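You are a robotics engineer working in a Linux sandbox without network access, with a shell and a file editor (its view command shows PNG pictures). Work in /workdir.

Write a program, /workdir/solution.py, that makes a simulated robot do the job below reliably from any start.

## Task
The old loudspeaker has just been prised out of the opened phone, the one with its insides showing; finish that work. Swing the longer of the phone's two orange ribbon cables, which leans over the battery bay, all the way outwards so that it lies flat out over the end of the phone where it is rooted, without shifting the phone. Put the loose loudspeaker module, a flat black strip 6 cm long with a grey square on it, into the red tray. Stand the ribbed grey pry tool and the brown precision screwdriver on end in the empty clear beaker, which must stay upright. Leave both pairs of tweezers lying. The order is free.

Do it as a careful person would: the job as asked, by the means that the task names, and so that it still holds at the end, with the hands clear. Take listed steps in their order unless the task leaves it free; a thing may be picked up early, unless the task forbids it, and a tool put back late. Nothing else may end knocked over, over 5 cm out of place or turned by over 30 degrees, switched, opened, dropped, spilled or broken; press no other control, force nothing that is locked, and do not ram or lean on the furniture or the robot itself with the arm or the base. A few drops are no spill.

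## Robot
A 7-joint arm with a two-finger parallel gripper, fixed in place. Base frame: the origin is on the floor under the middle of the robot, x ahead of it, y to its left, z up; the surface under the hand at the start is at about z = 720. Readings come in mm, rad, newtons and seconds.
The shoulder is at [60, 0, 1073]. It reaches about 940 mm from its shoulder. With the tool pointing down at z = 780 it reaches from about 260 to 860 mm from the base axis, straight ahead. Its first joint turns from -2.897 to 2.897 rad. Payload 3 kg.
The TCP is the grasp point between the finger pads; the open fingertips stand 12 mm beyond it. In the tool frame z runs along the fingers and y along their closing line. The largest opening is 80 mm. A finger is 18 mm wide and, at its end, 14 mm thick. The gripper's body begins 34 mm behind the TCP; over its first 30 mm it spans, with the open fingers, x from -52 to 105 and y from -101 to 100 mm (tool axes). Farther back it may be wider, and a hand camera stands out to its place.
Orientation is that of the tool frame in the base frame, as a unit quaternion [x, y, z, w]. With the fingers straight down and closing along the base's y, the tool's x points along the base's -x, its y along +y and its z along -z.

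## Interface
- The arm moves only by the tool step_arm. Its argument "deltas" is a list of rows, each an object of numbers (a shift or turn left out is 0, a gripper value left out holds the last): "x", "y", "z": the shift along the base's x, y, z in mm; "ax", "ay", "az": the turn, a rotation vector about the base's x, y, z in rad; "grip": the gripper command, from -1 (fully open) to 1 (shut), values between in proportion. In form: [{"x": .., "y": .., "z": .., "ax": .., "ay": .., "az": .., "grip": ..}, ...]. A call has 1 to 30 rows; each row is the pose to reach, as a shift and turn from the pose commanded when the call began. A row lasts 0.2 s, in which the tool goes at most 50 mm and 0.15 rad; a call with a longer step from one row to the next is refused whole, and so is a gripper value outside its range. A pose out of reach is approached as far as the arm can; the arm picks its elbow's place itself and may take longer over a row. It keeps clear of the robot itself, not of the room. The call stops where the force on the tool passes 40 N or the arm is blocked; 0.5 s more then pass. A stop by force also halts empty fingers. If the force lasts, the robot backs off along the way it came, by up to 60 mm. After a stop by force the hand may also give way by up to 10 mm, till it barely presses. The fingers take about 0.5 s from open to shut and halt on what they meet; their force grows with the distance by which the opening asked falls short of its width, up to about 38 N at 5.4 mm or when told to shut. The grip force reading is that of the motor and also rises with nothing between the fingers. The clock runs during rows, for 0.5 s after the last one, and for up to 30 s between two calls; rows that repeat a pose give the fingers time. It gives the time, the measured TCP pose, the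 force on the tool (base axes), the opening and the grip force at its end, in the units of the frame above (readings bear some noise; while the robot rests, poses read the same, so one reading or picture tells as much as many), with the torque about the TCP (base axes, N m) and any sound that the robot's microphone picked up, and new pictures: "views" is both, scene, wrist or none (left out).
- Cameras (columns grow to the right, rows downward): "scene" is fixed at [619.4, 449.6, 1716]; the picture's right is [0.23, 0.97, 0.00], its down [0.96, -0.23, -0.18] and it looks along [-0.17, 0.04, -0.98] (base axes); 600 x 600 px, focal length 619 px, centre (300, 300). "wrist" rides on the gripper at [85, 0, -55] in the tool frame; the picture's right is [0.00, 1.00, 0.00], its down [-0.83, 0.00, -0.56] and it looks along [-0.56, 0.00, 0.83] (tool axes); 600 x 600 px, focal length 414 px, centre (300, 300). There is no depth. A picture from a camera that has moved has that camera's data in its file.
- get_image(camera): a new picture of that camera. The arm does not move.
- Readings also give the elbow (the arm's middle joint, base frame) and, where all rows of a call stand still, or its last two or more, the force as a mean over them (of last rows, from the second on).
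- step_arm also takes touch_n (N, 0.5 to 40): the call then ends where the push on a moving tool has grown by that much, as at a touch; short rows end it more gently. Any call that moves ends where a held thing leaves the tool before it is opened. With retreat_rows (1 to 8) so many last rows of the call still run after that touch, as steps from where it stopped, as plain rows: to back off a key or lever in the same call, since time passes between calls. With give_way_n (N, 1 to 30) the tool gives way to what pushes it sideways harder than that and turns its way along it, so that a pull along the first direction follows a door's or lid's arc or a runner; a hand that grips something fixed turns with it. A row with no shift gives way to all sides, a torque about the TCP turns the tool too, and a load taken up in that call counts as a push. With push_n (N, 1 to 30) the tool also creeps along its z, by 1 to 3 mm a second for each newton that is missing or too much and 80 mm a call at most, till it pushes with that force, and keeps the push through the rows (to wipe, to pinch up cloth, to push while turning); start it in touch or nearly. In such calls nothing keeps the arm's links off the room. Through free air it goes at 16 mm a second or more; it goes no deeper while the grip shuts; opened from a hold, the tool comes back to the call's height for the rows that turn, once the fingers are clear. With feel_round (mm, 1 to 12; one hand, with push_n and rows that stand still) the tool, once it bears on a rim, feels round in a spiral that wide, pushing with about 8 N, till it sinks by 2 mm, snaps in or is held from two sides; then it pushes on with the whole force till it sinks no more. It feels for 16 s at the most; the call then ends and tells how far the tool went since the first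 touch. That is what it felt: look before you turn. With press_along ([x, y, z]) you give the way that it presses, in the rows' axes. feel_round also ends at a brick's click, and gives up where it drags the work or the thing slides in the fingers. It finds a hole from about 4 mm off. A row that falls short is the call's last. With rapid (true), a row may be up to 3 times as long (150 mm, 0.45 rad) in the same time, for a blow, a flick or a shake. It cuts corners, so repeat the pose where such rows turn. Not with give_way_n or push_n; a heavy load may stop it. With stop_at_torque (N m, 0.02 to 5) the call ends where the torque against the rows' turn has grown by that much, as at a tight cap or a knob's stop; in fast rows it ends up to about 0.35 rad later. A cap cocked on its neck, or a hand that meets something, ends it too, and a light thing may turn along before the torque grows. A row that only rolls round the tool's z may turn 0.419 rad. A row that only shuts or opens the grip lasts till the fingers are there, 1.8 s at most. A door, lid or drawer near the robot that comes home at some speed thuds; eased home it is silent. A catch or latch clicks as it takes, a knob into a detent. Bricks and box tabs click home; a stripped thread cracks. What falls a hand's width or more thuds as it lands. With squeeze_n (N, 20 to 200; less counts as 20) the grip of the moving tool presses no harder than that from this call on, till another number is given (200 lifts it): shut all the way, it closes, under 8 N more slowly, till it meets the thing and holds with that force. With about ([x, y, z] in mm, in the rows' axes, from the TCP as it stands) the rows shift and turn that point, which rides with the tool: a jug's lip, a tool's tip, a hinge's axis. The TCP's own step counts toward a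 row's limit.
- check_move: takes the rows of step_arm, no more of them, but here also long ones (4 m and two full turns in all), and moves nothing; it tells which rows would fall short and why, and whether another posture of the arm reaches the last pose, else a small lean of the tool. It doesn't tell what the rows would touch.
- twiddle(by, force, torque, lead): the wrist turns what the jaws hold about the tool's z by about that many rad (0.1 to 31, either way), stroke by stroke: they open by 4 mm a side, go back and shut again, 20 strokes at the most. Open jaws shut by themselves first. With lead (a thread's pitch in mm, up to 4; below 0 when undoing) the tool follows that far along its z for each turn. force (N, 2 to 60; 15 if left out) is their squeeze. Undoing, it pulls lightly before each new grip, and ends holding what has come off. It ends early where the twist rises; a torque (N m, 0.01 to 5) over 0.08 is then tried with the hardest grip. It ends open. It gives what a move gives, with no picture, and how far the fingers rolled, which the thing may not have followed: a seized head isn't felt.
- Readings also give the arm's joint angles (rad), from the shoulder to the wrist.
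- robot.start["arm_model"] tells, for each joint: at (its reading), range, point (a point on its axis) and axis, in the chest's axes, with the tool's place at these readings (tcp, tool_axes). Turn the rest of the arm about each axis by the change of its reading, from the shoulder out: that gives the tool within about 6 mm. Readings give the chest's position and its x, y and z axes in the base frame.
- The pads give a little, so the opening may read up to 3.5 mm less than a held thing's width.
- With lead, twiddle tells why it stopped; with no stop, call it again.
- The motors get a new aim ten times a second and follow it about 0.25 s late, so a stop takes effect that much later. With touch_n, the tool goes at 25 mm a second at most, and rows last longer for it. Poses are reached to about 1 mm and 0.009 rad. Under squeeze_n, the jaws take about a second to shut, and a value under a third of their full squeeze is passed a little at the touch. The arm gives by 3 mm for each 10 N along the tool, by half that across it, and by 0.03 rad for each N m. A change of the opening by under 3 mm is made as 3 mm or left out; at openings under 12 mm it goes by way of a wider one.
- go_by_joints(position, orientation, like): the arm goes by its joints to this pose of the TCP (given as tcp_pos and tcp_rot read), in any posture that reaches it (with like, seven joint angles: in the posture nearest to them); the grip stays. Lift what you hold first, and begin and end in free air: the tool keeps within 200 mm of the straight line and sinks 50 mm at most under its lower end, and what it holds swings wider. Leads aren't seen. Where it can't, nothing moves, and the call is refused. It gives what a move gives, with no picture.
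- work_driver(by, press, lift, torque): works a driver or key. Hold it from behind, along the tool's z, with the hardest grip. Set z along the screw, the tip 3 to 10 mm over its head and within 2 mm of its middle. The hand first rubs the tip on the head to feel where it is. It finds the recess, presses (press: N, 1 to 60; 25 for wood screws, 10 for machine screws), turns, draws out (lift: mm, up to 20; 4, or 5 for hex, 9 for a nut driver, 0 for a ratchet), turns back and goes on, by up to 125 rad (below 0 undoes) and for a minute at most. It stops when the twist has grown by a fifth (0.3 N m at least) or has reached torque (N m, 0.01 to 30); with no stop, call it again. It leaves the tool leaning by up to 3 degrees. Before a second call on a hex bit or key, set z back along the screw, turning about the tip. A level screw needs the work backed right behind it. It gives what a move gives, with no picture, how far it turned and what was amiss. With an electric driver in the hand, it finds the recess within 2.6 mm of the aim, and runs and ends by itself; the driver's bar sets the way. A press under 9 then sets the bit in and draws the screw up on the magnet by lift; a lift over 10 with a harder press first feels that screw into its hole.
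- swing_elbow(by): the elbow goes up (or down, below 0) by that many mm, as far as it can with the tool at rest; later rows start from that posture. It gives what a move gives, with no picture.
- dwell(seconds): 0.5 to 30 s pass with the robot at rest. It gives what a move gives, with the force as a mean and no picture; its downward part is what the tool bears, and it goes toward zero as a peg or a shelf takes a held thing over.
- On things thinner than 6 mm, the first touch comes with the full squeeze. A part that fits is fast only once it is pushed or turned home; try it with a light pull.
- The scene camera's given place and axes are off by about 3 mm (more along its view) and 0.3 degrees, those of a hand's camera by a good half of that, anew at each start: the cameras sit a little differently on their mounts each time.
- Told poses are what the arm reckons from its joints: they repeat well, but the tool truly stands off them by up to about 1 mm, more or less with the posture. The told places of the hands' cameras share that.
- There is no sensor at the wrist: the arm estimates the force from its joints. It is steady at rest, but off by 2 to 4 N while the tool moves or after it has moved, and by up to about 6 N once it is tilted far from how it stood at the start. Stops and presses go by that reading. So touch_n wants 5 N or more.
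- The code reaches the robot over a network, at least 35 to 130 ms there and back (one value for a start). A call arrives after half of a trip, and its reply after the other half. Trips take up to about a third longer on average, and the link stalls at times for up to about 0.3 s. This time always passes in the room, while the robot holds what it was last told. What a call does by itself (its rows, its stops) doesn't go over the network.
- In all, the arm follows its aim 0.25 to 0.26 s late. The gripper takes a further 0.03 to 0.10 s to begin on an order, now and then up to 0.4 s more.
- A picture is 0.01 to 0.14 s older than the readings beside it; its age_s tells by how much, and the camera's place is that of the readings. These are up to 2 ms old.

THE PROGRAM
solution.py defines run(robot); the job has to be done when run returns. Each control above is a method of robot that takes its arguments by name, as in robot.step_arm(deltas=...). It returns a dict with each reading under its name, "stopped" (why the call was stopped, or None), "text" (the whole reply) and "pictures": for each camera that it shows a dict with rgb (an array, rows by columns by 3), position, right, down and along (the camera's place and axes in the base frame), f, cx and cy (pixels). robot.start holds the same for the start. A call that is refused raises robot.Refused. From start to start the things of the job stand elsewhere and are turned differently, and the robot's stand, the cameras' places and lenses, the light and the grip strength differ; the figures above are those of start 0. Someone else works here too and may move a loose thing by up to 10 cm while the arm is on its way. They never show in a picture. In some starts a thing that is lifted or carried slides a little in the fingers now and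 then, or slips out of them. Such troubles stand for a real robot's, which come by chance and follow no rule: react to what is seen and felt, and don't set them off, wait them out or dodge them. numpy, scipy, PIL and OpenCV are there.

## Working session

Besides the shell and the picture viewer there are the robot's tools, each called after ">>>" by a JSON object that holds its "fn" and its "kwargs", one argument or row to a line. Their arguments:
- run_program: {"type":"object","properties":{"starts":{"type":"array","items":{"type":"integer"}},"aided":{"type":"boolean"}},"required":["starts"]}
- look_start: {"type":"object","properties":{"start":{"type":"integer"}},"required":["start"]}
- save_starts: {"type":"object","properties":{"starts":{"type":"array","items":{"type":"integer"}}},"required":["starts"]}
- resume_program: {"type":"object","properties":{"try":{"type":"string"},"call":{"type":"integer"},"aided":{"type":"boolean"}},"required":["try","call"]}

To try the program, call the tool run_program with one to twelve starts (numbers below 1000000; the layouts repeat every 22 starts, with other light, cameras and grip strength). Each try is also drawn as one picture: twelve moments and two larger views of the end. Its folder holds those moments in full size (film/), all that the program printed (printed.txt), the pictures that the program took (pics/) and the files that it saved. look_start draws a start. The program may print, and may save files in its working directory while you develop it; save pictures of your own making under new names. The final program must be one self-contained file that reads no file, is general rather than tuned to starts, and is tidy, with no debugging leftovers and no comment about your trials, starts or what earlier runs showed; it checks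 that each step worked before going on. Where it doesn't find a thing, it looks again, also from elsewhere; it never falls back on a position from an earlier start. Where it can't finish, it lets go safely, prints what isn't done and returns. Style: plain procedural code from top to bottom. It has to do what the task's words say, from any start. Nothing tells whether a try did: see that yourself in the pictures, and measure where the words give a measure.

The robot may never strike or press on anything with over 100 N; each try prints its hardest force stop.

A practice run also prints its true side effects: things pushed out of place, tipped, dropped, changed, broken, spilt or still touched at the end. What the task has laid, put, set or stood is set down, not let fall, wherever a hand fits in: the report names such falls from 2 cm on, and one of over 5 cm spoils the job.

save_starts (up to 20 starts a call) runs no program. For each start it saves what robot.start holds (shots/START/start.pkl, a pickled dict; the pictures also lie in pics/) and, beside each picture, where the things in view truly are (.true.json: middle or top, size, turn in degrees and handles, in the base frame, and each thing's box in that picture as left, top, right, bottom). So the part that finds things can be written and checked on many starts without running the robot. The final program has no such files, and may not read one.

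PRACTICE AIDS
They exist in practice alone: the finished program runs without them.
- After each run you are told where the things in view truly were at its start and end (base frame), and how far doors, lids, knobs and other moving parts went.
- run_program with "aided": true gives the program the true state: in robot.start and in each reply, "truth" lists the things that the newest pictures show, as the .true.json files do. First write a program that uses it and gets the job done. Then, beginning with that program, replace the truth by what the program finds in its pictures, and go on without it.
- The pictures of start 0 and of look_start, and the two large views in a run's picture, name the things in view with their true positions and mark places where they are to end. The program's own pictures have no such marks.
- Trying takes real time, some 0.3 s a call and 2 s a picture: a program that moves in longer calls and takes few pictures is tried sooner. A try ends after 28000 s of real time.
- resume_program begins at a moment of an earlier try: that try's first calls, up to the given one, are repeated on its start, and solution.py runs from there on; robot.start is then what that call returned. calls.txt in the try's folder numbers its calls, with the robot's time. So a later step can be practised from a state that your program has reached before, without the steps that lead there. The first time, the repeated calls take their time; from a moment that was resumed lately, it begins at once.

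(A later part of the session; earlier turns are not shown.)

```bash
cd /workdir && ls dev tmp | head -100 && wc -l dev/*.py && cat dev/a_head.py dev/b_arm.py
```

```text
dev:
a_head.py
b_arm.py
build.sh
c_see.py
d_find.py
e_plan.py
f_steps.py
x_drop.py
y_debug.py
z_collect.py
z_probe.py
z_resume.py

tmp:
a.png
avg.py
b.png
base.py
bk.py
box.py
cal.py
cand.py
cand2.py
cand3.py
cands.pkl
choose_drag.txt
conf.py
data.py
dbg103.py
dbg112.py
dbg59.py
dev_028
dev_before_skyline
drops.py
drops1.pkl
drops1_old.pkl
drops2.pkl
drops2_old.pkl
drops_b.py
drops_c.py
dropsum.py
e1.py
e2.py
e3.py
e4.py
ed.py
evalsee.py
evtrace.py
feat.py
featfit.py
featfit2.py
fit.py
fit2.py
fit3.py
fit4.py
fl.py
fold.py
fp.py
fs.py
handgeo.py
lib.py
m0.png
m1.png
m2.png
m3.png
m4.png
m5.png
maps.py
maps2.py
mkresume.py
mktrace.py
mont.py
moved.py
o1
o2
ov.py
ov2.py
ovt.py
p1.txt
p2.txt
pads.py
pads2.py
pl.sh
plan.py
planstat.py
reach.py
reg.py
reg2.py
room.py
room2.py
room3.py
routes.py
routes2.py
shift.py
slide.py
solution_017.py
solution_029.py
solution_038.py
solution_keep.py
   58 dev/a_head.py
  241 dev/b_arm.py
  348 dev/c_see.py
  149 dev/d_find.py
  249 dev/e_plan.py
  223 dev/f_steps.py
   29 dev/x_drop.py
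   78 dev/y_debug.py
   17 dev/z_collect.py
   34 dev/z_probe.py
   15 dev/z_resume.py
 1441 total
"""Finishes the phone job: ribbon cable out flat, loudspeaker into the tray, two tools into the beaker.

Lengths are in mm and angles in rad, in the robot's base frame unless a comment says otherwise.
"""
from itertools import product
from types import SimpleNamespace

import cv2
import numpy as np
from scipy import fft, ndimage, optimize
from scipy.spatial.transform import Rotation

UP = np.array([0.0, 0.0, 1.0])
ALL_ROUND = np.arange(24) * np.pi / 12
TABLE = 720.0
CEILING = TABLE + 175.0                           # the things around the work stay under this
CAMERA_AT = np.array([85.0, 0.0, -55.0])          # hand camera, tool frame
CAMERA_ALONG = np.array([-0.563, 0.0, 0.826])
PAD_FACE = (9.0, 9.2, -5.9)                       # the side of a pad that this camera sees: its back, tip and root

BEAKER_RADIUS, BEAKER_FOOT, BEAKER_HEIGHT, BEAKER_FLOOR = 39.5, 36.0, 115.0, 4.0
TRAY_HEIGHT, TRAY_FLOOR = 50.0, 3.0
BULKY_HEIGHT = 60.0

# Colours are log brightness, redness and blueness, each relative to the table's wood.
BLACK, GREY, STEEL = (-0.95, -0.11, 0.39), (-0.15, -0.1, 0.35), (-0.12, -0.16, 0.42)
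GREEN, COPPER, RED = (-1.0, -0.3, 0.33), (-0.65, 0.23, 0.1), (-0.95, 0.75, 0.33)
BRONZE, BRASS, DULL_BROWN = (-0.42, 0.01, 0.11), (-0.75, 0.04, -0.03), (-0.62, -0.03, 0.22)
EMPHASIS = np.array([1.0, 2.0, 2.0])
TINT = np.array([0.0, 0.03, -0.09])               # of what is seen through the beaker's wall

# Each thing as seen from above: the height of its outline over the table, the map scale for a search,
# the least match that counts, and its patches (from and to along it, from and to across it, colour).
PHONE = SimpleNamespace(name="opened phone", height=5.0, scale=3.0, least=0.45, patches=[
    (-75, 75, -36.5, 36.5, BLACK), (-37, 48, -33, 35, GREY), (-21, 36, 9, 14, BLACK), (10, 47, -28, -20, COPPER),
    (-61, -42, -6, 22, GREY), (-61, -54, -31, -9, GREY), (53, 68, -25, -7, GREY), (50, 72, 0, 22, GREEN)])
TRAY = SimpleNamespace(name="red tray", height=TRAY_HEIGHT, scale=4.0, least=0.75, patches=[
    (-120, 120, -95, 95, RED)])
SPEAKER = SimpleNamespace(name="loudspeaker", height=3.0, scale=2.0, least=0.6, patches=[
    (-29.5, 0, -10.5, 10.5, BLACK), (0, 21, -10.5, 10.5, BLACK), (21, 29.5, -8, 6, BLACK), (-24, -6, -8.5, 6.5, GREY)])
DRIVER = SimpleNamespace(name="screwdriver", height=6.5, scale=2.0, least=0.3, patches=[
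    (-54, -13, -5, 5, BRONZE), (-13, 10, -6.2, 6.2, BRONZE), (10, 30, -6.2, 6.2, BRONZE), (30, 38, -4, 4, BRONZE),
    (38, 58.5, -0.9, 0.9, BRONZE), (-58.5, -52, -7.5, 7.5, BRASS), (-50, -43, -5, 5, (-1.1, -0.09, 0.33))])
PRY = SimpleNamespace(name="pry tool", height=4.5, scale=2.0, least=0.35, patches=[
    (-80, -63, -4.5, 4.5, DULL_BROWN), (-63, -28, -4.5, 4.5, STEEL), (-28, 6, -4.5, 4.5, STEEL),
    (6, 40, -4.5, 4.5, STEEL), (40, 58, -3.8, 3.8, DULL_BROWN), (58, 78, -2, 2, (-0.25, -0.05, 0.27))])
BEAKER = SimpleNamespace(name="beaker", least=0.5)
TOOLS = (DRIVER, PRY)

# How each loose thing is held: the height of its middle, and the places along it with the width there.
# The tools can be stood up only from a place behind the last figure.
SPEAKER.middle, SPEAKER.width, SPEAKER.holds = 1.5, 21.0, (0, -7, 7, -14, 14, -20, -24)
DRIVER.middle, DRIVER.width, DRIVER.holds, DRIVER.top = 7.0, 10.0, (-39, -35, -30, -24, -10, 5, 18), -34
PRY.middle, PRY.width, PRY.holds, PRY.top = 4.5, 9.0, (-54, -46, -34, -24, -14, -5, 3, 10, 20), -45

HINGE = np.array([49.1, 26.7, 7.0])               # root of the long cable: along and across the phone, and up
BENCH = 480.0                                     # half the side of the square that the scene camera is searched in
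NOTHING = SimpleNamespace(corner=np.zeros(2), scale=1.0, field=np.full((1, 1), 999.0))      # an empty chart


# ---------------------------------------------------------------- geometry and the arm

def check(condition, trouble):
    if not condition:
        raise RuntimeError(trouble)


def doubt(job, condition, place, trouble):
    """A check by a faint sign, which yields once the thing has been found at the same place again."""
    if not condition and all(np.linalg.norm(place - earlier) > 6 for earlier in job.doubted):
        job.doubted.append(place)
        raise RuntimeError(trouble)


def turn(vector):
    return Rotation.from_rotvec(vector).as_matrix()


def turn_between(start, end):
    return Rotation.from_matrix(end @ np.swapaxes(start, -1, -2)).as_rotvec()


def level(angle):
    return np.array([np.cos(angle), np.sin(angle), 0.0])


def bearing(vector):
    return np.arctan2(vector[1], vector[0])


def hand_axes(heading, lean=0.0, roll=0.0):
    """Tool axes with the camera looking towards heading; lean swings the fingers that way, roll to the left."""
    ahead = level(heading)
    left = np.cross(UP, ahead)
    return turn(ahead * roll) @ turn(-left * lean) @ np.column_stack([-ahead, left, -UP])


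def forward(job, joints):
    """For rows of joint angles: the TCP, the tool axes, and each joint's point and axis."""
    model = job.model
    rotation = np.tile(np.eye(3), (len(joints), 1, 1))
    shift = np.tile(job.chest, (len(joints), 1))
    points, axes = [], []
    for j in range(7):
        points.append(rotation @ model["point"][j] + shift)
        axes.append(rotation @ model["axis"][j])
        step = turn(axes[j] * (joints[:, j:j + 1] - model["at"][j]))
        rotation = step @ rotation
        shift = np.einsum("nij,nj->ni", step, shift - points[j]) + points[j]
    return (rotation @ model["tcp"] + shift, rotation @ model["tool_axes"].T,
            np.stack(points, 1), np.stack(axes, 1))


def postures(job, places, frames):
    """Elbow-up joint angles for rows of poses, and which poses they reach with room to spare."""
    low, high = job.model["range"][:, 0] + 0.12, job.model["range"][:, 1] - 0.12
    low[3] = 0.56
    wrists = places - 207 * frames[:, :, 2] - job.shoulder
    swing = np.arctan2(wrists[:, 1], wrists[:, 0])
    roll = swing - np.arctan2(-frames[:, 0, 1], frames[:, 1, 1])
    middle = (low[6] + high[6]) / 2
    joints = np.tile([0.0, 0.7, 0.0, 1.5, 0.0, 1.0, 0.0], (len(places), 1))
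    joints[:, 0], joints[:, 6] = swing, (roll - middle + np.pi) % (2 * np.pi) - np.pi + middle
    freedom = np.tile([1.0, 1.0, 0.2, 1.0, 1.0, 1.0, 1.0], (len(places), 1))
    weight = freedom
    for _ in range(40):
        tcp, tool, points, axes = forward(job, joints)
        error = np.hstack([(places - tcp) / 300, turn_between(tool, frames)])
        jacobian = np.concatenate([np.cross(axes, tcp[:, None] - points) / 300, axes], 2) * weight[:, :, None]
        normal = np.swapaxes(jacobian, 1, 2) @ jacobian + 0.002 * np.eye(6)
        step = weight * (jacobian @ np.linalg.solve(normal, error[:, :, None]))[:, :, 0]
        wanted = joints + step / np.maximum(1, np.abs(step).max(1, keepdims=True) / 0.3)
        joints = np.clip(wanted, low, high)
        weight = np.where(joints == wanted, freedom, 0.05)
    return joints, np.abs(error).max(1) < 0.003


def note(job, reply):
    job.reply = reply
    job.place = np.array(reply["tcp_pos"], float)
    job.frame = Rotation.from_quat(reply["tcp_rot"]).as_matrix()
    job.joints = np.array(reply["joint angles"], float)
    job.opening = reply["opening"]


def rows_for(job, poses, opening=None):
    rows = []
    for place, frame in poses:
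        values = [*(place - job.place), *turn_between(job.frame, frame)]
        rows.append(dict(zip(("x", "y", "z", "ax", "ay", "az"), map(float, values))))
        if opening is not None:
            rows[-1]["grip"] = float(1 - opening / 40)
    return rows


def follow(job, poses, opening=None, **options):
    """Runs the tool through closely spaced poses; False if it was stopped on the way."""
    for first in range(0, len(poses), 30):
        note(job, job.robot.step_arm(deltas=rows_for(job, poses[first:first + 30], opening), **options))
        check(job.opening > job.width - 4, "it slipped out of the fingers")
        if job.reply["stopped"]:
            return False
    return True


def grip(job, opening):
    note(job, job.robot.step_arm(deltas=[{"grip": float(1 - opening / 40)}] * 2))


def path(stations, pace):
    """Poses along straight lines through the stations, the first left out, at most pace apart."""
    poses = []
    for start, end in zip(stations, stations[1:]):
        shift, twist = end[0] - start[0], turn_between(start[1], end[1])
        count = int(max(1, np.ceil(np.linalg.norm(shift) / pace), np.ceil(np.linalg.norm(twist) / 0.11)))
        poses += [(start[0] + shift * k / count, turn(twist * k / count) @ start[1]) for k in range(1, count + 1)]
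    return poses


def is_at(job, place, frame):
    return np.linalg.norm(job.place - place) < 3 and np.linalg.norm(turn_between(job.frame, frame)) < 0.04


def move(job, place, frame=None, pace=30.0, **options):
    """Goes straight to a pose; True if it got there."""
    frame = job.frame if frame is None else frame
    return follow(job, path([(job.place, job.frame), (place, frame)], pace), **options) and is_at(job, place, frame)


def skyline(job, points):
    """The height that is safe over each point. The beaker gets a wide berth, as someone may have moved it."""
    beaker = np.linalg.norm((points - job.beaker.place)[:, :2], axis=1) < BEAKER_RADIUS + 70
    bulky = distance_on(job.bulky, points) < 20
    unproven = np.linalg.norm((points - job.origin[0])[:, :2], axis=1) > 170
    rim = np.abs(outside(TRAY, job.tray, points) + 4) < 16
    return TABLE + np.select([beaker | bulky & unproven, bulky, rim], [CEILING - TABLE, 88, TRAY_HEIGHT + 10], 35)


def raised(job, place, frame, low=False):
    """The place, lifted till the hand and what it holds are over the ceiling, or if low, over the skyline."""
    points = place + np.vstack([hand_shape(job.opening), WRIST, job.load]) @ frame.T
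    return place + UP * max(0.0, ((skyline(job, points) if low else CEILING) - points[:, 2]).max())


def route(job, place, frame):
    """Poses from above the hand to above a pose, the way the joints would go, and the joint angles at the end.

    A held thing is kept as low as may be, so that it can't fall far.
    """
    goal = postures(job, (place if job.width else raised(job, place, frame))[None], frame[None])[0][0]
    count = int(np.abs(goal - job.joints).max() / 0.2) + 2
    between = list(zip(*forward(job, np.linspace(job.joints, goal, count))[:2]))[1:-1]
    way = [(job.place, job.frame), *between, (place, frame)]
    if not job.width:
        return [(raised(job, at, axes), axes) for at, axes in way], goal
    way = way[:1] + path(way, 24.0)
    lifts = ndimage.maximum_filter1d([raised(job, at, axes, low=True)[2] - at[2] for at, axes in way], 3)
    return [(at + lift * UP, axes) for (at, axes), lift in zip(way, lifts)], goal


def sidestep(job, place):
    """Where joints at their ends keep the hand from rising to a place, it rises further out or in, and turned."""
    check(not job.reply["stopped"], "the hand is caught")
    outward = level(bearing(place - job.shoulder))
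    for shift, spin in product((60, -60, 120, 180), (0, 0.7, -0.7)):
        way = path([(job.place, job.frame), (place + shift * outward, turn(UP * spin) @ job.frame)], 30.0)
        if "every row is in reach" in job.robot.check_move(deltas=rows_for(job, way))["text"]:
            follow(job, way)
            if job.place[2] > place[2] - 20:
                return
    raise RuntimeError("the hand could not rise")


def travel(job, place, frame, opening=None):
    """Goes up, over the bench and gently down to a pose."""
    way, goal = route(job, place, frame)
    if way[0][0][2] > job.place[2] + 2:
        move(job, *way[0])
        if job.place[2] < way[0][0][2] - 20:
            sidestep(job, way[0][0])
            way, goal = route(job, place, frame)
    follow(job, path([(job.place, job.frame), *way[1:]], 38.0), opening)
    if not is_at(job, *way[-1]) or (not job.width and np.abs(job.joints - goal).max() > 0.7):
        move(job, raised(job, job.place, job.frame) + 35 * UP)
        note(job, job.robot.go_by_joints(position=(raised(job, place, frame) + 35 * UP).tolist(), like=goal.tolist(),
                                         orientation=Rotation.from_matrix(frame).as_quat().tolist()))
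        move(job, *way[-1])
    if not is_at(job, place, frame):
        check(move(job, place, frame, pace=5.0, touch_n=12), "the hand did not get to its place")


def lower(job, place, beyond):
    """Lowers the hand gently to a place and a little beyond; how far over the place it came to rest."""
    if move(job, place + 7 * UP, pace=5.0, touch_n=9):
        move(job, place - beyond * UP, pace=1.0, touch_n=5)
    return job.place[2] - place[2]


def block(x, y, z, spacing):
    """Points on the faces of a box."""
    ticks = [np.linspace(a, b, int(np.ceil(abs(b - a) / spacing)) + 1) for a, b in (x, y, z)]
    grid = np.stack(np.meshgrid(*ticks, indexing="ij"), -1)
    inside = np.zeros(grid.shape[:3], bool)
    inside[1:-1, 1:-1, 1:-1] = True
    return grid[~inside]


HAND_BODY = np.vstack([
    block((-23, 23), (-103, 103), (-52, -34), 6), block((-31, 31), (-103, 103), (-110, -66), 15),
    block((-53, -32), (-17, 17), (-84, -47), 7), block((74, 104), (-14, 14), (-84, -55), 8),
    block((30, 74), (-6, 6), (-98, -76), 12), block((-70, 45), (-85, 50), (-160, -114), 25)])
WRIST = block((-105, 105), (-105, 105), (-207, -207), 53)
PAD = block((-9, 9), (0, 0), (-8, 12), 1.0)
FINGER = np.vstack([block((-9, 9), (0, 14), (-8, 12), 4.7), block((-10, 10), (8, 20), (-17, -12), 5),
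                    block((-10.5, 10.5), (12, 26), (-33, -22), 5.5)])


def hand_shape(opening):
    finger = FINGER + [0, opening / 2, 0]
    return np.vstack([finger, finger * [1, -1, 1], HAND_BODY])


def look_from(job, target, height, facing):
    """A hand pose from which the camera sees the target from above, or slantwise if it is to face a given way."""
    outward = bearing(target - job.shoulder)
    places, frames, costs = [], [], []
    for heading, lean, slant, spread in product(outward + np.arange(-1.8, 3.3, 0.3), (-0.3, 0, 0.3),
                                                (0.1, 0.3, 0.5, 0.7), (0, 0.3)):
        frame = turn(np.cross(level(outward), UP) * spread) @ hand_axes(heading, lean)
        sight = (level(heading) * np.sin(slant) - UP * np.cos(slant)) @ frame
        aside = np.linalg.norm(sight - CAMERA_ALONG)
        if aside < 0.36 and sight @ np.cross(CAMERA_ALONG, [0, 1, 0]) < 0.05:
            places.append(raised(job, target - frame @ (sight * height / np.cos(slant) + CAMERA_AT), frame))
            frames.append(frame)
            fault = slant if facing is None else 3 * (0.7 - slant + np.linalg.norm(level(heading) - level(facing)))
            costs.append(fault + aside + 0.3 * spread)
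    joints, reached = postures(job, np.array(places), np.array(frames))
    costs = np.array(costs) + 0.12 * np.abs(joints - job.joints).max(1) + 9 * ~reached
    return (places[costs.argmin()], frames[costs.argmin()]) if reached.any() else None
```

```bash
cd /workdir && cat dev/c_see.py dev/d_find.py
```

```text
# ---------------------------------------------------------------- pictures

def project(view, points):
    """Columns and rows at which the view shows points."""
    offset = points - view.position
    depth = np.maximum(offset @ view.along, 1e-3)
    return (view.cx - 0.5 + view.f * (offset @ view.right) / depth,
            view.cy - 0.5 + view.f * (offset @ view.down) / depth)


def blur(image, sigma):
    return cv2.GaussianBlur(image.astype(np.float32), (0, 0), sigma)


def read_picture(job, picture, camera):
    """A picture as colours relative to the wood, with a fourth layer that is 0 where the hand is in the way."""
    view = SimpleNamespace(camera=camera, **{key: np.asarray(picture[key], float)
                                             for key in ("position", "right", "down", "along", "f", "cx", "cy")})
    logs = np.log(picture["rgb"].astype(np.float32) + 12)
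    colours = np.dstack([logs[..., 1], logs[..., 0] - logs[..., 1], logs[..., 2] - logs[..., 1]])
    light, red, blue = np.moveaxis(blur(colours, 1.2), 2, 0)
    wood = (light > 4.2) & (red > -0.08) & (red < 0.33) & (blue > -0.75) & (blue < -0.17)
    colours -= np.median(colours[wood], 0) if wood.sum() > 2000 else np.float32([5.2, 0.12, -0.38])
    small = cv2.resize(np.dstack([colours[..., 0] * wood, wood]).astype(np.float32), None, fx=0.2, fy=0.2,
                       interpolation=cv2.INTER_AREA)
    small = blur(small, 7)
    colours[..., 0] -= cv2.resize(small[..., 0] / (small[..., 1] + 0.01), wood.shape[::-1])
    free = np.ones(wood.shape, np.uint8)
    if camera == "wrist":
        view.position = job.place + job.frame @ job.camera_at
        finger = FINGER + [0, job.opening / 2, 0]
        for part in (finger, finger * [1, -1, 1], job.load):
            if len(part):
                outline = np.clip(np.column_stack(project(view, job.place + part @ job.frame.T)), -3000, 3000)
                cv2.fillConvexPoly(free, cv2.convexHull(outline.astype(np.int32)), 0)
        free = cv2.erode(free, np.ones((25, 25), np.uint8))
    view.layers = np.dstack([colours * free[..., None], free]).astype(np.float32)
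    return view


def take(job, camera):
    return read_picture(job, job.robot.get_image(camera=camera)["pictures"][camera], camera)


def sample(view, points, layers=None):
    """The view's layers at a table of points."""
    columns, rows = (np.clip(values, -9, 9999).astype(np.float32) for values in project(view, points))
    return cv2.remap(view.layers if layers is None else layers, columns, rows, cv2.INTER_LINEAR)


def camera_place(job, picture):
    """Where exactly the hand camera sits in the tool frame, judged by the edges of the black pads."""
    view = read_picture(job, picture, "wrist")
    light = blur(np.log(picture["rgb"].mean(2) + 12), 1.0)
    errors = np.array(list(product(np.arange(-7, 7.1, 0.5), repeat=3)))
    shades = []
    for margin in (0.6, -0.6):
        back, tip, root = PAD_FACE[0] + margin, PAD_FACE[1] + margin, PAD_FACE[2] - margin
        rim = np.vstack([np.linspace((9, back, -3), (9, back, 9), 12), np.linspace((9, 1, tip), (9, 8, tip), 6),
                         np.linspace((9, 4, root), (9, 8, root), 4)]) + [0, job.opening / 2, 0]
        rim = np.vstack([rim, rim * [1, -1, 1]])
        shades.append(sample(view, job.place + (rim - errors[:, None]) @ job.frame.T, light))
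    scores = np.minimum(shades[0] - shades[1], 0.8).mean(1)
    return job.camera_at + errors[scores > 0.96 * scores.max()].mean(0)


def grid(centre, half, scale):
    """A square table of points on the table, its rows along y and its columns along x."""
    ticks = np.arange(-round(half / scale), round(half / scale) + 1) * scale
    x, y = np.meshgrid(centre[0] + ticks, centre[1] + ticks)
    return np.dstack([x, y, np.full(x.shape, TABLE)])


def is_red(layers):
    return (layers[..., 1] > 0.3) & (layers[..., 2] > 0.1)


def is_clutter(layers):
    """Where something other than wood shows; glare and light shadows count as wood."""
    light, red, blue = layers[..., 0], layers[..., 1], layers[..., 2]
    return (light < -0.55) | (np.abs(red) > 0.2) | (blue < -0.35) | (blue > 0.22 + np.clip(light, 0, 0.12))


def outline(shape):
    """From and to along the shape, from and to across it."""
    bounds = np.array([patch[:4] for patch in shape.patches], float)
    return bounds[:, 0].min(), bounds[:, 1].max(), bounds[:, 2].min(), bounds[:, 3].max()


def stencil(view, shape, u, v, scale):
    """At a table of the shape's own coordinates: how it looks on wood, the weight and the number of the part."""
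    margin = 1.5 * shape.scale + 2.5
    paint, weight = np.zeros(u.shape + (3,)), np.zeros(u.shape)
    start, end = outline(shape)[:2]
    parts = np.select([u < start, u > end], [0, 1], 2 + (u > 0) + 2 * (v > 0))
    for number, (u0, u1, v0, v1, colour) in enumerate(shape.patches):
        along, across = np.minimum(u - u0, u1 - u), np.minimum(v - v0, v1 - v)
        cover = np.clip(along / scale + 0.5, 0, 1) * np.clip(across / scale + 0.5, 0, 1)
        paint += cover[..., None] * (colour - paint)
        weight = np.maximum(weight, np.clip((np.minimum(along, across) + margin) / scale, 0, 1))
        parts[cover >= 0.5] = 6 + number
    softness = 0.7 * (view.position[2] - TABLE) / view.f
    return blur(paint * EMPHASIS, max(0.3, softness / scale)), weight.astype(np.float32), parts


def colours_at(view, shape, points):
    """The colours that a shape is matched with at a table of points, and how well each is seen."""
    layers = sample(view, points + UP * shape.height)
    if shape is TRAY:
        foot = sample(view, points + UP * 0.4 * shape.height)
        colours = (is_red(layers) & (is_red(foot) | (foot[..., 3] < 0.5)))[..., None] * RED
    else:
        colours = np.clip(layers[..., :3], [-1.3, -0.35, -0.2], [0.15, 0.3, 0.5])
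        if shape is not PHONE:                    # the tray's floor counts as wood
            colours *= ~is_red(layers)[..., None]
        if shape is DRIVER:                       # steel tools beside it must not count against it
            colours *= ~((layers[..., :1] > -0.5) & (layers[..., 2:3] > 0.27))
    return (colours * EMPHASIS).astype(np.float32), 0.3 + 0.7 * layers[..., 3]


def guesses(view, shape, centre, half, count):
    """The places and headings within a square of the table at which the shape's stencil matches best."""
    own = grid((0, 0), np.hypot(*outline(shape)[1::2]) + 12, shape.scale)
    paint, weight, _ = stencil(view, shape, own[..., 0], own[..., 1], shape.scale)
    rim = len(weight) // 2
    points = grid(centre, half + rim * shape.scale, shape.scale)
    colours, seen = colours_at(view, shape, points)
    size = [fft.next_fast_len(len(points), True)] * 2
    spectra = fft.rfft2(np.stack([*np.moveaxis(colours, 2, 0), (colours ** 2).sum(2), seen]), size)
    points = points[rim:-rim, rim:-rim]
    best, best_heading = np.zeros(points.shape[:2]), np.zeros(points.shape[:2])
    for heading in np.arange(0, 2 * np.pi, np.pi / 32):
        spin = cv2.getRotationMatrix2D((rim, rim), -np.degrees(heading), 1)
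        turned, mask = (cv2.warpAffine(image, spin, weight.shape) for image in (paint, weight))
        kernel = np.stack([*np.moveaxis(turned, 2, 0), np.ones_like(mask), (turned ** 2).sum(2)]) * mask
        terms = spectra * fft.rfft2(kernel, size).conj()
        shared, total = fft.irfft2([terms[:3].sum(0), terms[3:].sum(0)], size)[:, :len(best), :len(best)]
        best_heading[shared > best * total] = heading
        best = np.maximum(best, shared / total)
    best *= blur(~is_clutter(sample(view, points)) | is_red(sample(view, points)), 45 / shape.scale) > 0.3
    found = []
    for _ in range(count):
        at = np.unravel_index(best.argmax(), best.shape)
        found.append(SimpleNamespace(place=points[at], heading=best_heading[at]))
        best[np.linalg.norm(points - points[at], axis=2) < 30] = 0
    return found


def refine(view, shape, guess):
    """The best match near a guess, with a score up to 1 that needs every part of the shape to look right."""
    scale, (u0, u1, v0, v1) = shape.scale / 2.5, outline(shape)
    u, v = np.meshgrid(np.arange(u0 - 10, u1 + 10, scale), np.arange(v0 - 10, v1 + 10, scale))
    paint, weight, parts = stencil(view, shape, u, v, scale)
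    own = np.dstack([u, v, 0 * u])

    def placed(change):
        return guess.place + [change[0], change[1], 0], guess.heading + change[2] / u1

    def shown(change):
        place, heading = placed(change)
        return colours_at(view, shape, place + own @ turn(UP * heading).T)

    def likeness(change):
        colours, seen = shown(change)
        total = (weight * ((colours ** 2).sum(2) + seen * (paint ** 2).sum(2))).sum()
        return 2 * (weight * (colours * paint).sum(2)).sum() / total

    simplex = np.vstack([np.zeros(3), shape.scale * np.eye(3)])
    change = optimize.minimize(lambda values: -likeness(values), simplex[0], method="Nelder-Mead",
                               options=dict(initial_simplex=simplex, xatol=0.15, maxfev=150)).x
    colours, seen = shown(change)
    clear = (weight > 0.5) & (seen > 0.9)
    masks = [clear & (parts == number) for number in np.unique(parts[clear])]
    pattern = 0.0
    if len(masks) > 0.6 * parts.max():
        got, wanted = (np.array([image[mask].mean(0) for mask in masks]) for image in (colours, paint))
        got, wanted = got - got.mean(0), wanted - wanted.mean(0)
        pattern = max(0.0, 2 * (got * wanted).sum() / (got ** 2 + wanted ** 2).sum())
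    place, heading = placed(change)
    return SimpleNamespace(place=place, heading=heading, score=likeness(change) * pattern ** 2)


def profile(shape, spacing):
    """Places along a round tool, with its radius and colour there."""
    u = np.arange(*outline(shape)[:2], spacing)
    radius, paint = np.zeros(len(u)), np.zeros((len(u), 3))
    for u0, u1, _, v1, colour in shape.patches:
        radius[(u >= u0) & (u < u1)], paint[(u >= u0) & (u < u1)] = v1, colour
    return u, radius, paint * EMPHASIS


def soundness(view, shape, thing):
    """From 0 to 1: whether each long part of a round tool shows, with its own colour and between two edges."""
    marks, hidden = [1.0], 0
    for u0, u1, _, radius, colour in shape.patches:
        if u1 - u0 < 10 or radius < 3:
            continue
        across = np.arange(-radius - 4, radius + 4.1, 0.25)
        own = np.stack(np.broadcast_arrays(np.linspace(u0 + 3, u1 - 3, 24)[:, None], across, shape.middle), -1)
        cuts = sample(view, thing.place + own @ turn(UP * thing.heading).T)
        cuts = cuts[(cuts[..., 3] > 0.99).all(1), :, :3]
        if len(cuts) < 8:
            hidden += 1
            continue
        cut = np.median(cuts, 0)
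        miss = np.median(cut[np.abs(across) < radius / 2], 0) - colour
        steps = np.linalg.norm((cut[6:] - cut[:-6]) * EMPHASIS, axis=1)
        marks += [2 - np.linalg.norm((miss - (0.15, 0, 0)) / (0.6, 0.054, 0.096)),
                  10 * min(steps[:24].max(), steps[-24:].max()) - 0.5]
    return max(0.0, min(*marks, 0.75 ** hidden))


def trace(view, shape, thing):
    """A round tool's place and heading, made exact by its two long edges and by the bands around it.

    Its colour and its rounded shading tell it from its shadow.
    """
    u, radius, paint = profile(shape, 0.5)
    lines = np.array(list(product(np.arange(-9, 9.1, 0.25), np.arange(-0.12, 0.121, 0.004))))
    axes = lines[:, :1] + lines[:, 1:] * u

    def filtered(place, heading, ticks, rise, sigma, order):
        own = np.stack(np.broadcast_arrays(*ticks, shape.middle + rise), -1)
        layers = sample(view, place + own @ turn(UP * heading).T)
        seen = ndimage.minimum_filter(layers[..., 3], 9)[..., None] > 0.99
        return ndimage.gaussian_filter(layers[..., :3] * EMPHASIS, sigma + (0,), order + (0,)) * seen

    def beside(image, share):
        return image[np.arange(len(u)), np.rint(100 + 4 * (axes + share * radius)).astype(int).clip(0, 200)]

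    strip = u[:, None], np.arange(-100, 101) / 4
    colours, slopes = (filtered(thing.place, thing.heading, strip, 0.0, (4, 1.5), (0, order)) for order in (0, 1))
    edges = np.linalg.norm(slopes, axis=2) ** 0.25
    shading = np.sign(slopes[..., 0]) * np.sqrt(np.abs(slopes[..., 0]))
    misfit = np.linalg.norm((colours - paint[:, None])[..., 1:], axis=2)
    sharpness = (beside(edges, -1) * beside(edges, 1)).sum(1)
    looks = (3 * (beside(shading, -0.6) - beside(shading, 0.6)) - sum(beside(misfit, k) for k in (-0.7, 0, 0.7))).sum(1)
    rough = axes[(sharpness + 0.08 * looks).argmax()]
    offset, slope = lines[(sharpness * (np.abs(axes - rough).max(1) < 3)).argmax()]
    place, heading = thing.place + offset * level(thing.heading + np.pi / 2), thing.heading + slope
    shifts = np.arange(-8, 8.1, 0.25)
    bands = filtered(place, heading, (u[:, None] + shifts, 0.0), 0.9 * radius[:, None], (2, 0), (1, 0))
    wanted = ndimage.gaussian_filter1d(paint, 2, axis=0, order=1)
    shift = shifts[(bands * wanted[:, None]).sum((0, 2)).argmax()]
    return SimpleNamespace(place=place + shift * level(heading), heading=heading, score=thing.score)


def search(view, shape, centre, half, count=1):
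    """The likeliest places for a thing within a square of the table, best first."""
    if shape is BEAKER:
        return search_beaker(view, centre, half, count)
    found = []
    for guess in guesses(view, shape, centre, half, 1 if shape is TRAY else 4 + int(half / 60)):
        both_ways = [refine(view, shape, guess)]
        if shape is PRY:
            both_ways.append(refine(view, shape, SimpleNamespace(place=guess.place - 23 * level(guess.heading),
                                                                 heading=guess.heading + np.pi)))
        thing = max(both_ways, key=lambda thing: thing.score)
        if shape in TOOLS and view.camera == "wrist":         # close by, the tweezers can be told from the tools
            thing = trace(view, shape, thing)
            thing.score *= max(soundness(view, shape, thing), 0.2)
        found.append(thing)
    found.sort(key=lambda thing: -thing.score)
    return [thing for k, thing in enumerate(found)
            if all(np.linalg.norm(thing.place - better.place) > 30 for better in found[:k])][:count]


def beaker_scores(view, places, gap):
    """How well the faint edges of the beaker's foot and rim show, for each of the places."""
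    ring = np.column_stack([np.cos(np.arange(48) * np.pi / 24), np.sin(np.arange(48) * np.pi / 24), np.zeros(48)])
    eye = view.position
    smooth = blur(view.layers, max(0.6, 0.4 * gap * view.f / (eye[2] - TABLE)))
    light = np.where(is_clutter(smooth) | (smooth[..., 3] < 0.99), np.nan, smooth[..., 0]).astype(np.float32)
    shades, tints = [], []
    for side in (-gap, gap):
        offsets = np.vstack([ring * (BEAKER_FOOT + side), ring * (BEAKER_RADIUS + 0.8 * side) + UP * BEAKER_HEIGHT])
        points = places[:, None] + offsets
        rays = (points - eye)[..., :2] / (eye[2] - points[..., 2:])
        spans = [np.linalg.norm(eye[:2] + rays * (eye[2] - TABLE - share * BEAKER_HEIGHT) - places[:, None, :2], axis=2)
                 - BEAKER_FOOT - share * (BEAKER_RADIUS - BEAKER_FOOT) for share in (0, 0.25, 0.5, 0.75, 1)]
        tints.append((np.min(spans, 0) < 0) & (np.max(spans, 0) > 0))
        shades.append(np.where(sample(view, points)[..., 3] > 0.99, sample(view, points, light), np.nan))
    expected = tints[1].astype(float) - tints[0]
    step = np.nan_to_num(np.clip((shades[0] - shades[1]) / 0.08, -1, 1))
    return (expected * step).sum(1) / np.maximum(np.abs(expected).sum(1), 48)


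def search_beaker(view, centre, half, count=1):
    """The likeliest places for the beaker, best first."""
    points = grid(centre, half, 3.5)
    layers = sample(view, points)
    places = points[blur(~is_clutter(layers) * layers[..., 3], 7) > 0.4]
    if not len(places):
        return [SimpleNamespace(place=np.array(centre), heading=0.0, score=0.0)]
    scores = np.hstack([beaker_scores(view, places[k:k + 5000], 3.0) for k in range(0, len(places), 5000)])
    nudges = np.array([(a, b, 0) for a, b in product(np.arange(-3, 3.1, 0.5), repeat=2)])
    found = []
    for _ in range(count):
        guess = places[scores.argmax()]
        fine = beaker_scores(view, guess + nudges, 2.5)
        close = fine >= fine.max() - 0.03
        found.append(SimpleNamespace(place=guess + nudges[close].mean(0), heading=0.0, score=fine.max()))
        scores[np.linalg.norm(places - guess, axis=1) < 50] = -1
    return sorted(found, key=lambda beaker: -beaker.score)


def walls_show(view, beaker):
    """From beside the beaker: how clearly both its walls show about where they should be, up to 1."""
    places = grid(beaker.place, 8, 0.5).reshape(-1, 1, 3)
    heights = np.arange(12, BEAKER_HEIGHT - 2, 2.0)[:, None]
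    radii = np.interp(heights, (0, BEAKER_HEIGHT), (BEAKER_FOOT, BEAKER_RADIUS))
    x, y, _ = np.moveaxis(view.position - places, 2, 0)
    smooth = blur(view.layers, 1.5)
    scores = []
    for side in (-1, 1):
        angle = np.arctan2(y, x) + side * np.arccos(np.minimum(BEAKER_RADIUS / np.hypot(x, y), 1))
        outward = np.dstack([np.cos(angle), np.sin(angle), 0 * angle])
        inner, outer = (sample(view, places + outward * (radii + gap) + UP * heights, smooth) for gap in (-1.2, 1.2))
        seen = (inner[..., 3] > 0.99) & (outer[..., 3] > 0.99) & (outer[..., 0] > -0.7)
        step = np.clip((outer[..., 0] - inner[..., 0]) / 0.06, -1, 1)
        scores.append((step * seen).sum(1) / np.maximum(seen.sum(1), 15))
    return np.minimum(*scores).max()


def standing(view, shape, beaker):
    """The best match for a tool on end in the beaker: points along its axis, and how clearly it shows."""
    u, radius, paint = profile(shape, 4.0)
    feet = grid(beaker.place, 35, 5.0).reshape(-1, 3)
    feet = feet[np.linalg.norm(feet - beaker.place, axis=1) < 34] + BEAKER_FLOOR * UP
    rests = np.array([beaker.place + reach * level(angle) + 108 * UP
                      for reach, angle in product((26, 33), np.arange(0, 2 * np.pi, 0.07))])
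    ways = (rests[:, None] - feet).reshape(-1, 1, 3)
    ways /= np.linalg.norm(ways, axis=2, keepdims=True)
    axes = np.tile(feet, (len(rests), 1))[:, None] + ways * (outline(shape)[1] - u[:, None])
    sights = (axes - view.position) / np.linalg.norm(axes - view.position, axis=2, keepdims=True)
    sides = np.cross(ways, sights)
    sideways = np.linalg.norm(sides, axis=2, keepdims=True) + 1e-6
    smooth = blur(view.layers[..., :3] * EMPHASIS, 1.5)
    middle = sample(view, axes, smooth)
    fitting = np.exp(-((middle - paint - TINT * EMPHASIS) ** 2 * [0.7, 3, 5]).sum(2))
    left, right = (np.linalg.norm(sample(view, axes + sides / sideways * way * 0.6 * radius[:, None], smooth)
                                  - sample(view, axes + sides / sideways * way * (radius[:, None] + 2), smooth), axis=2)
                   for way in (1, -1))
    evidence = fitting * np.minimum(np.minimum(left, right) / 0.4, 1) * np.minimum(sideways[..., 0] / 0.3, 1)
    scores = evidence[:, radius > 3].mean(1)
    return SimpleNamespace(axis=axes[scores.argmax()], score=scores.max())


# ---------------------------------------------------------------- finding things

def look(job, target, height, facing=None):
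    """Takes a picture of the target with the hand camera; False if the arm can't get there."""
    pose = look_from(job, target, height, facing)
    if pose:
        travel(job, *pose)
        job.view = take(job, "wrist")
    return bool(pose)


def inspect(job, shape, target):
    """Looks down on the target with the hand camera; the thing, if it shows near there."""
    target = np.array([target[0], target[1], TABLE])
    for _ in range(2):
        if not look(job, target, 360 if shape is TRAY else 250):
            return None
        thing = search(job.view, shape, target, 130)[0]
        miss = np.linalg.norm(thing.place - target)
        if thing.score < 0.6 * shape.least or miss < 45:
            break
        target = thing.place
    return thing if thing.score >= shape.least * (0.8 if miss < 6 else 1) else None


def places_to_look(job, shape, hint):
    """Where the thing should be, then where the scene camera suggests, then all over the bench."""
    if hint is not None:
        yield hint
    for guess in search(job.scene, shape, job.middle, BENCH, 5):
        if guess.score > 0.15:
            yield guess.place
    spots = grid(job.middle, BENCH, 20.0)
    wood = blur(~is_clutter(sample(job.scene, spots)), 3) > 0.35
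    spots = spots[wood & (np.linalg.norm((spots - job.shoulder)[..., :2], axis=2) < 820)]
    while len(spots):
        near = np.linalg.norm(spots[:, None] - spots, axis=2) < 150
        best = near.sum(1).argmax()
        if near[best].sum() < 20:
            return
        yield spots[best]
        spots = spots[~near[best]]


def locate(job, shape, hint=None):
    for target in places_to_look(job, shape, hint):
        thing = inspect(job, shape, target)
        if thing:
            if shape is not TRAY and outside(TRAY, job.tray, thing.place) < 0:
                thing.place = thing.place + TRAY_FLOOR * UP
            return thing
    raise RuntimeError(f"the {shape.name} is nowhere to be seen")


def own_coordinates(thing, points):
    return (points - thing.place) @ turn(UP * thing.heading)


def outside(shape, thing, points):
    """How far points lie outside the thing's outline, seen from above."""
    u0, u1, v0, v1 = outline(shape)
    own = own_coordinates(thing, points)
    return np.maximum(np.maximum(u0 - own[..., 0], own[..., 0] - u1), np.maximum(v0 - own[..., 1], own[..., 1] - v1))


def chart(mask, points):
    """A map of the distance from the marked ones among a grid's points."""
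    scale = points[0, 1, 0] - points[0, 0, 0]
    field = ndimage.distance_transform_edt(~mask) - ndimage.distance_transform_edt(mask)
    return SimpleNamespace(corner=points[0, 0, :2], scale=scale, field=scale * field if mask.any() else field + 999)


def distance_on(plan, points):
    cells = np.rint((points[..., :2] - plan.corner) / plan.scale).astype(int).clip(0, len(plan.field) - 1)
    return plan.field[cells[..., 1], cells[..., 0]]


def chart_bulky(job):
    """What is broader than a phone, or out of sight, is taken to stand high, except past a bare edge of the bench."""
    points = grid(job.middle, BENCH + 100, 2.5)

    def grown(mask, by):
        return chart(mask, points).field < by

    levels = []
    unknown = (outside(TRAY, job.tray, points) > 15) & (outside(PHONE, job.phone, points) > 15)
    for height in (BULKY_HEIGHT / 2, BULKY_HEIGHT):
        layers = sample(job.scene, points + height * UP)
        mask = (is_clutter(layers) | (layers[..., 3] < 0.9)) & unknown
        mask = grown(grown(blur(mask, 0.8) > 0.45, 15), -15)
        holes = ndimage.label(~mask)[0]
        levels.append(mask | (np.bincount(holes.ravel())[holes] < 800))
    mask = levels[0] & levels[1]
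    pieces = ndimage.label(~mask)[0]
    bench = pieces == 1 + np.bincount(pieces.ravel())[1:].argmax()
    corners = cv2.convexHull(np.argwhere(bench)[:, ::-1].astype(np.int32))
    hull = cv2.fillConvexPoly(np.zeros(mask.shape, np.uint8), corners, 1) > 0
    past_edge = chart(bench, points).field < np.clip(chart(hull, points).field, 0, 200) + 15
    mask &= ~(past_edge & (layers[..., 3] > 0.9) & ~grown(hull, -15))
    return chart(grown(grown(mask, -25), 27) & grown(grown(mask, -44), 75), points)


def chart_flat(job, shape, thing):
    """Everything that lies about the thing, from the hand camera where it has a good view."""
    points = grid(thing.place, 390, 1.5)
    near, far = sample(job.view, points + 3 * UP), sample(job.scene, points + 3 * UP)
    close = (near[..., 3] > 0.99) & (np.linalg.norm((points - job.view.position)[..., :2], axis=2) < 240)
    layers = np.where(close[..., None], near, far)
    mask = blur(is_clutter(layers) | (layers[..., 3] < 0.99), 0.8) > 0.45
    light = blur(job.view.layers[..., 0], 0.7)
    specks = cv2.morphologyEx(light, cv2.MORPH_BLACKHAT, np.ones((27, 27), np.uint8)) > 0.56
    specks = sample(job.view, points + UP, cv2.dilate(specks.astype(np.float32), np.ones((5, 5), np.uint8))) > 0.5
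    away = (outside(shape, thing, points) > 4) & (outside(TRAY, job.tray, points) > 0)
    return chart((mask | ndimage.binary_dilation(specks & close & ~mask & away)) & away, points)


def draw_back(job):
    """Folds the arm, and swings it as far aside as it takes to give the scene camera a free view."""
    options = []
    for swing in (0, -0.3, 0.3, -0.6, 0.6, -0.9, -1.2):
        heading = bearing(job.middle - job.shoulder) + swing
        place = job.shoulder + 330 * level(heading) - 60 * UP
        rays = place + np.outer((0, 300), UP) - job.eye
        hidden = job.eye + rays * (TABLE - job.eye[2]) / rays[:, 2:]
        room = np.linalg.norm(hidden - job.middle, axis=1).min()
        options.append((max(0, 370 - room) + 150 * abs(swing), place, hand_axes(heading)))
    travel(job, *min(options, key=lambda option: option[0])[1:])


def survey(job):
    """Charts the beaker, the tray and whatever else stands high."""
    draw_back(job)
    job.scene = take(job, "scene")
    job.scene.position = job.scene.position + job.scene_shift
    job.tray = search(job.scene, TRAY, job.middle, BENCH)[0]
    seen = search(job.scene, BEAKER, job.middle, BENCH)[0]
    if job.beaker is None or np.linalg.norm(seen.place - job.beaker.place) > 6:
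        job.beaker = locate(job, BEAKER, seen.place)
        shift = job.beaker.place - seen.place
        if np.linalg.norm(shift) < 16:            # the scene camera sits a little off its told place
            job.scene_shift = job.scene_shift + shift
            job.scene.position = job.scene.position + shift
            job.tray.place = job.tray.place + shift
    if job.tray.score < TRAY.least:
        job.tray = locate(job, TRAY)
    job.phone = search(job.scene, PHONE, job.middle, BENCH)[0]
    job.bulky = chart_bulky(job)
```

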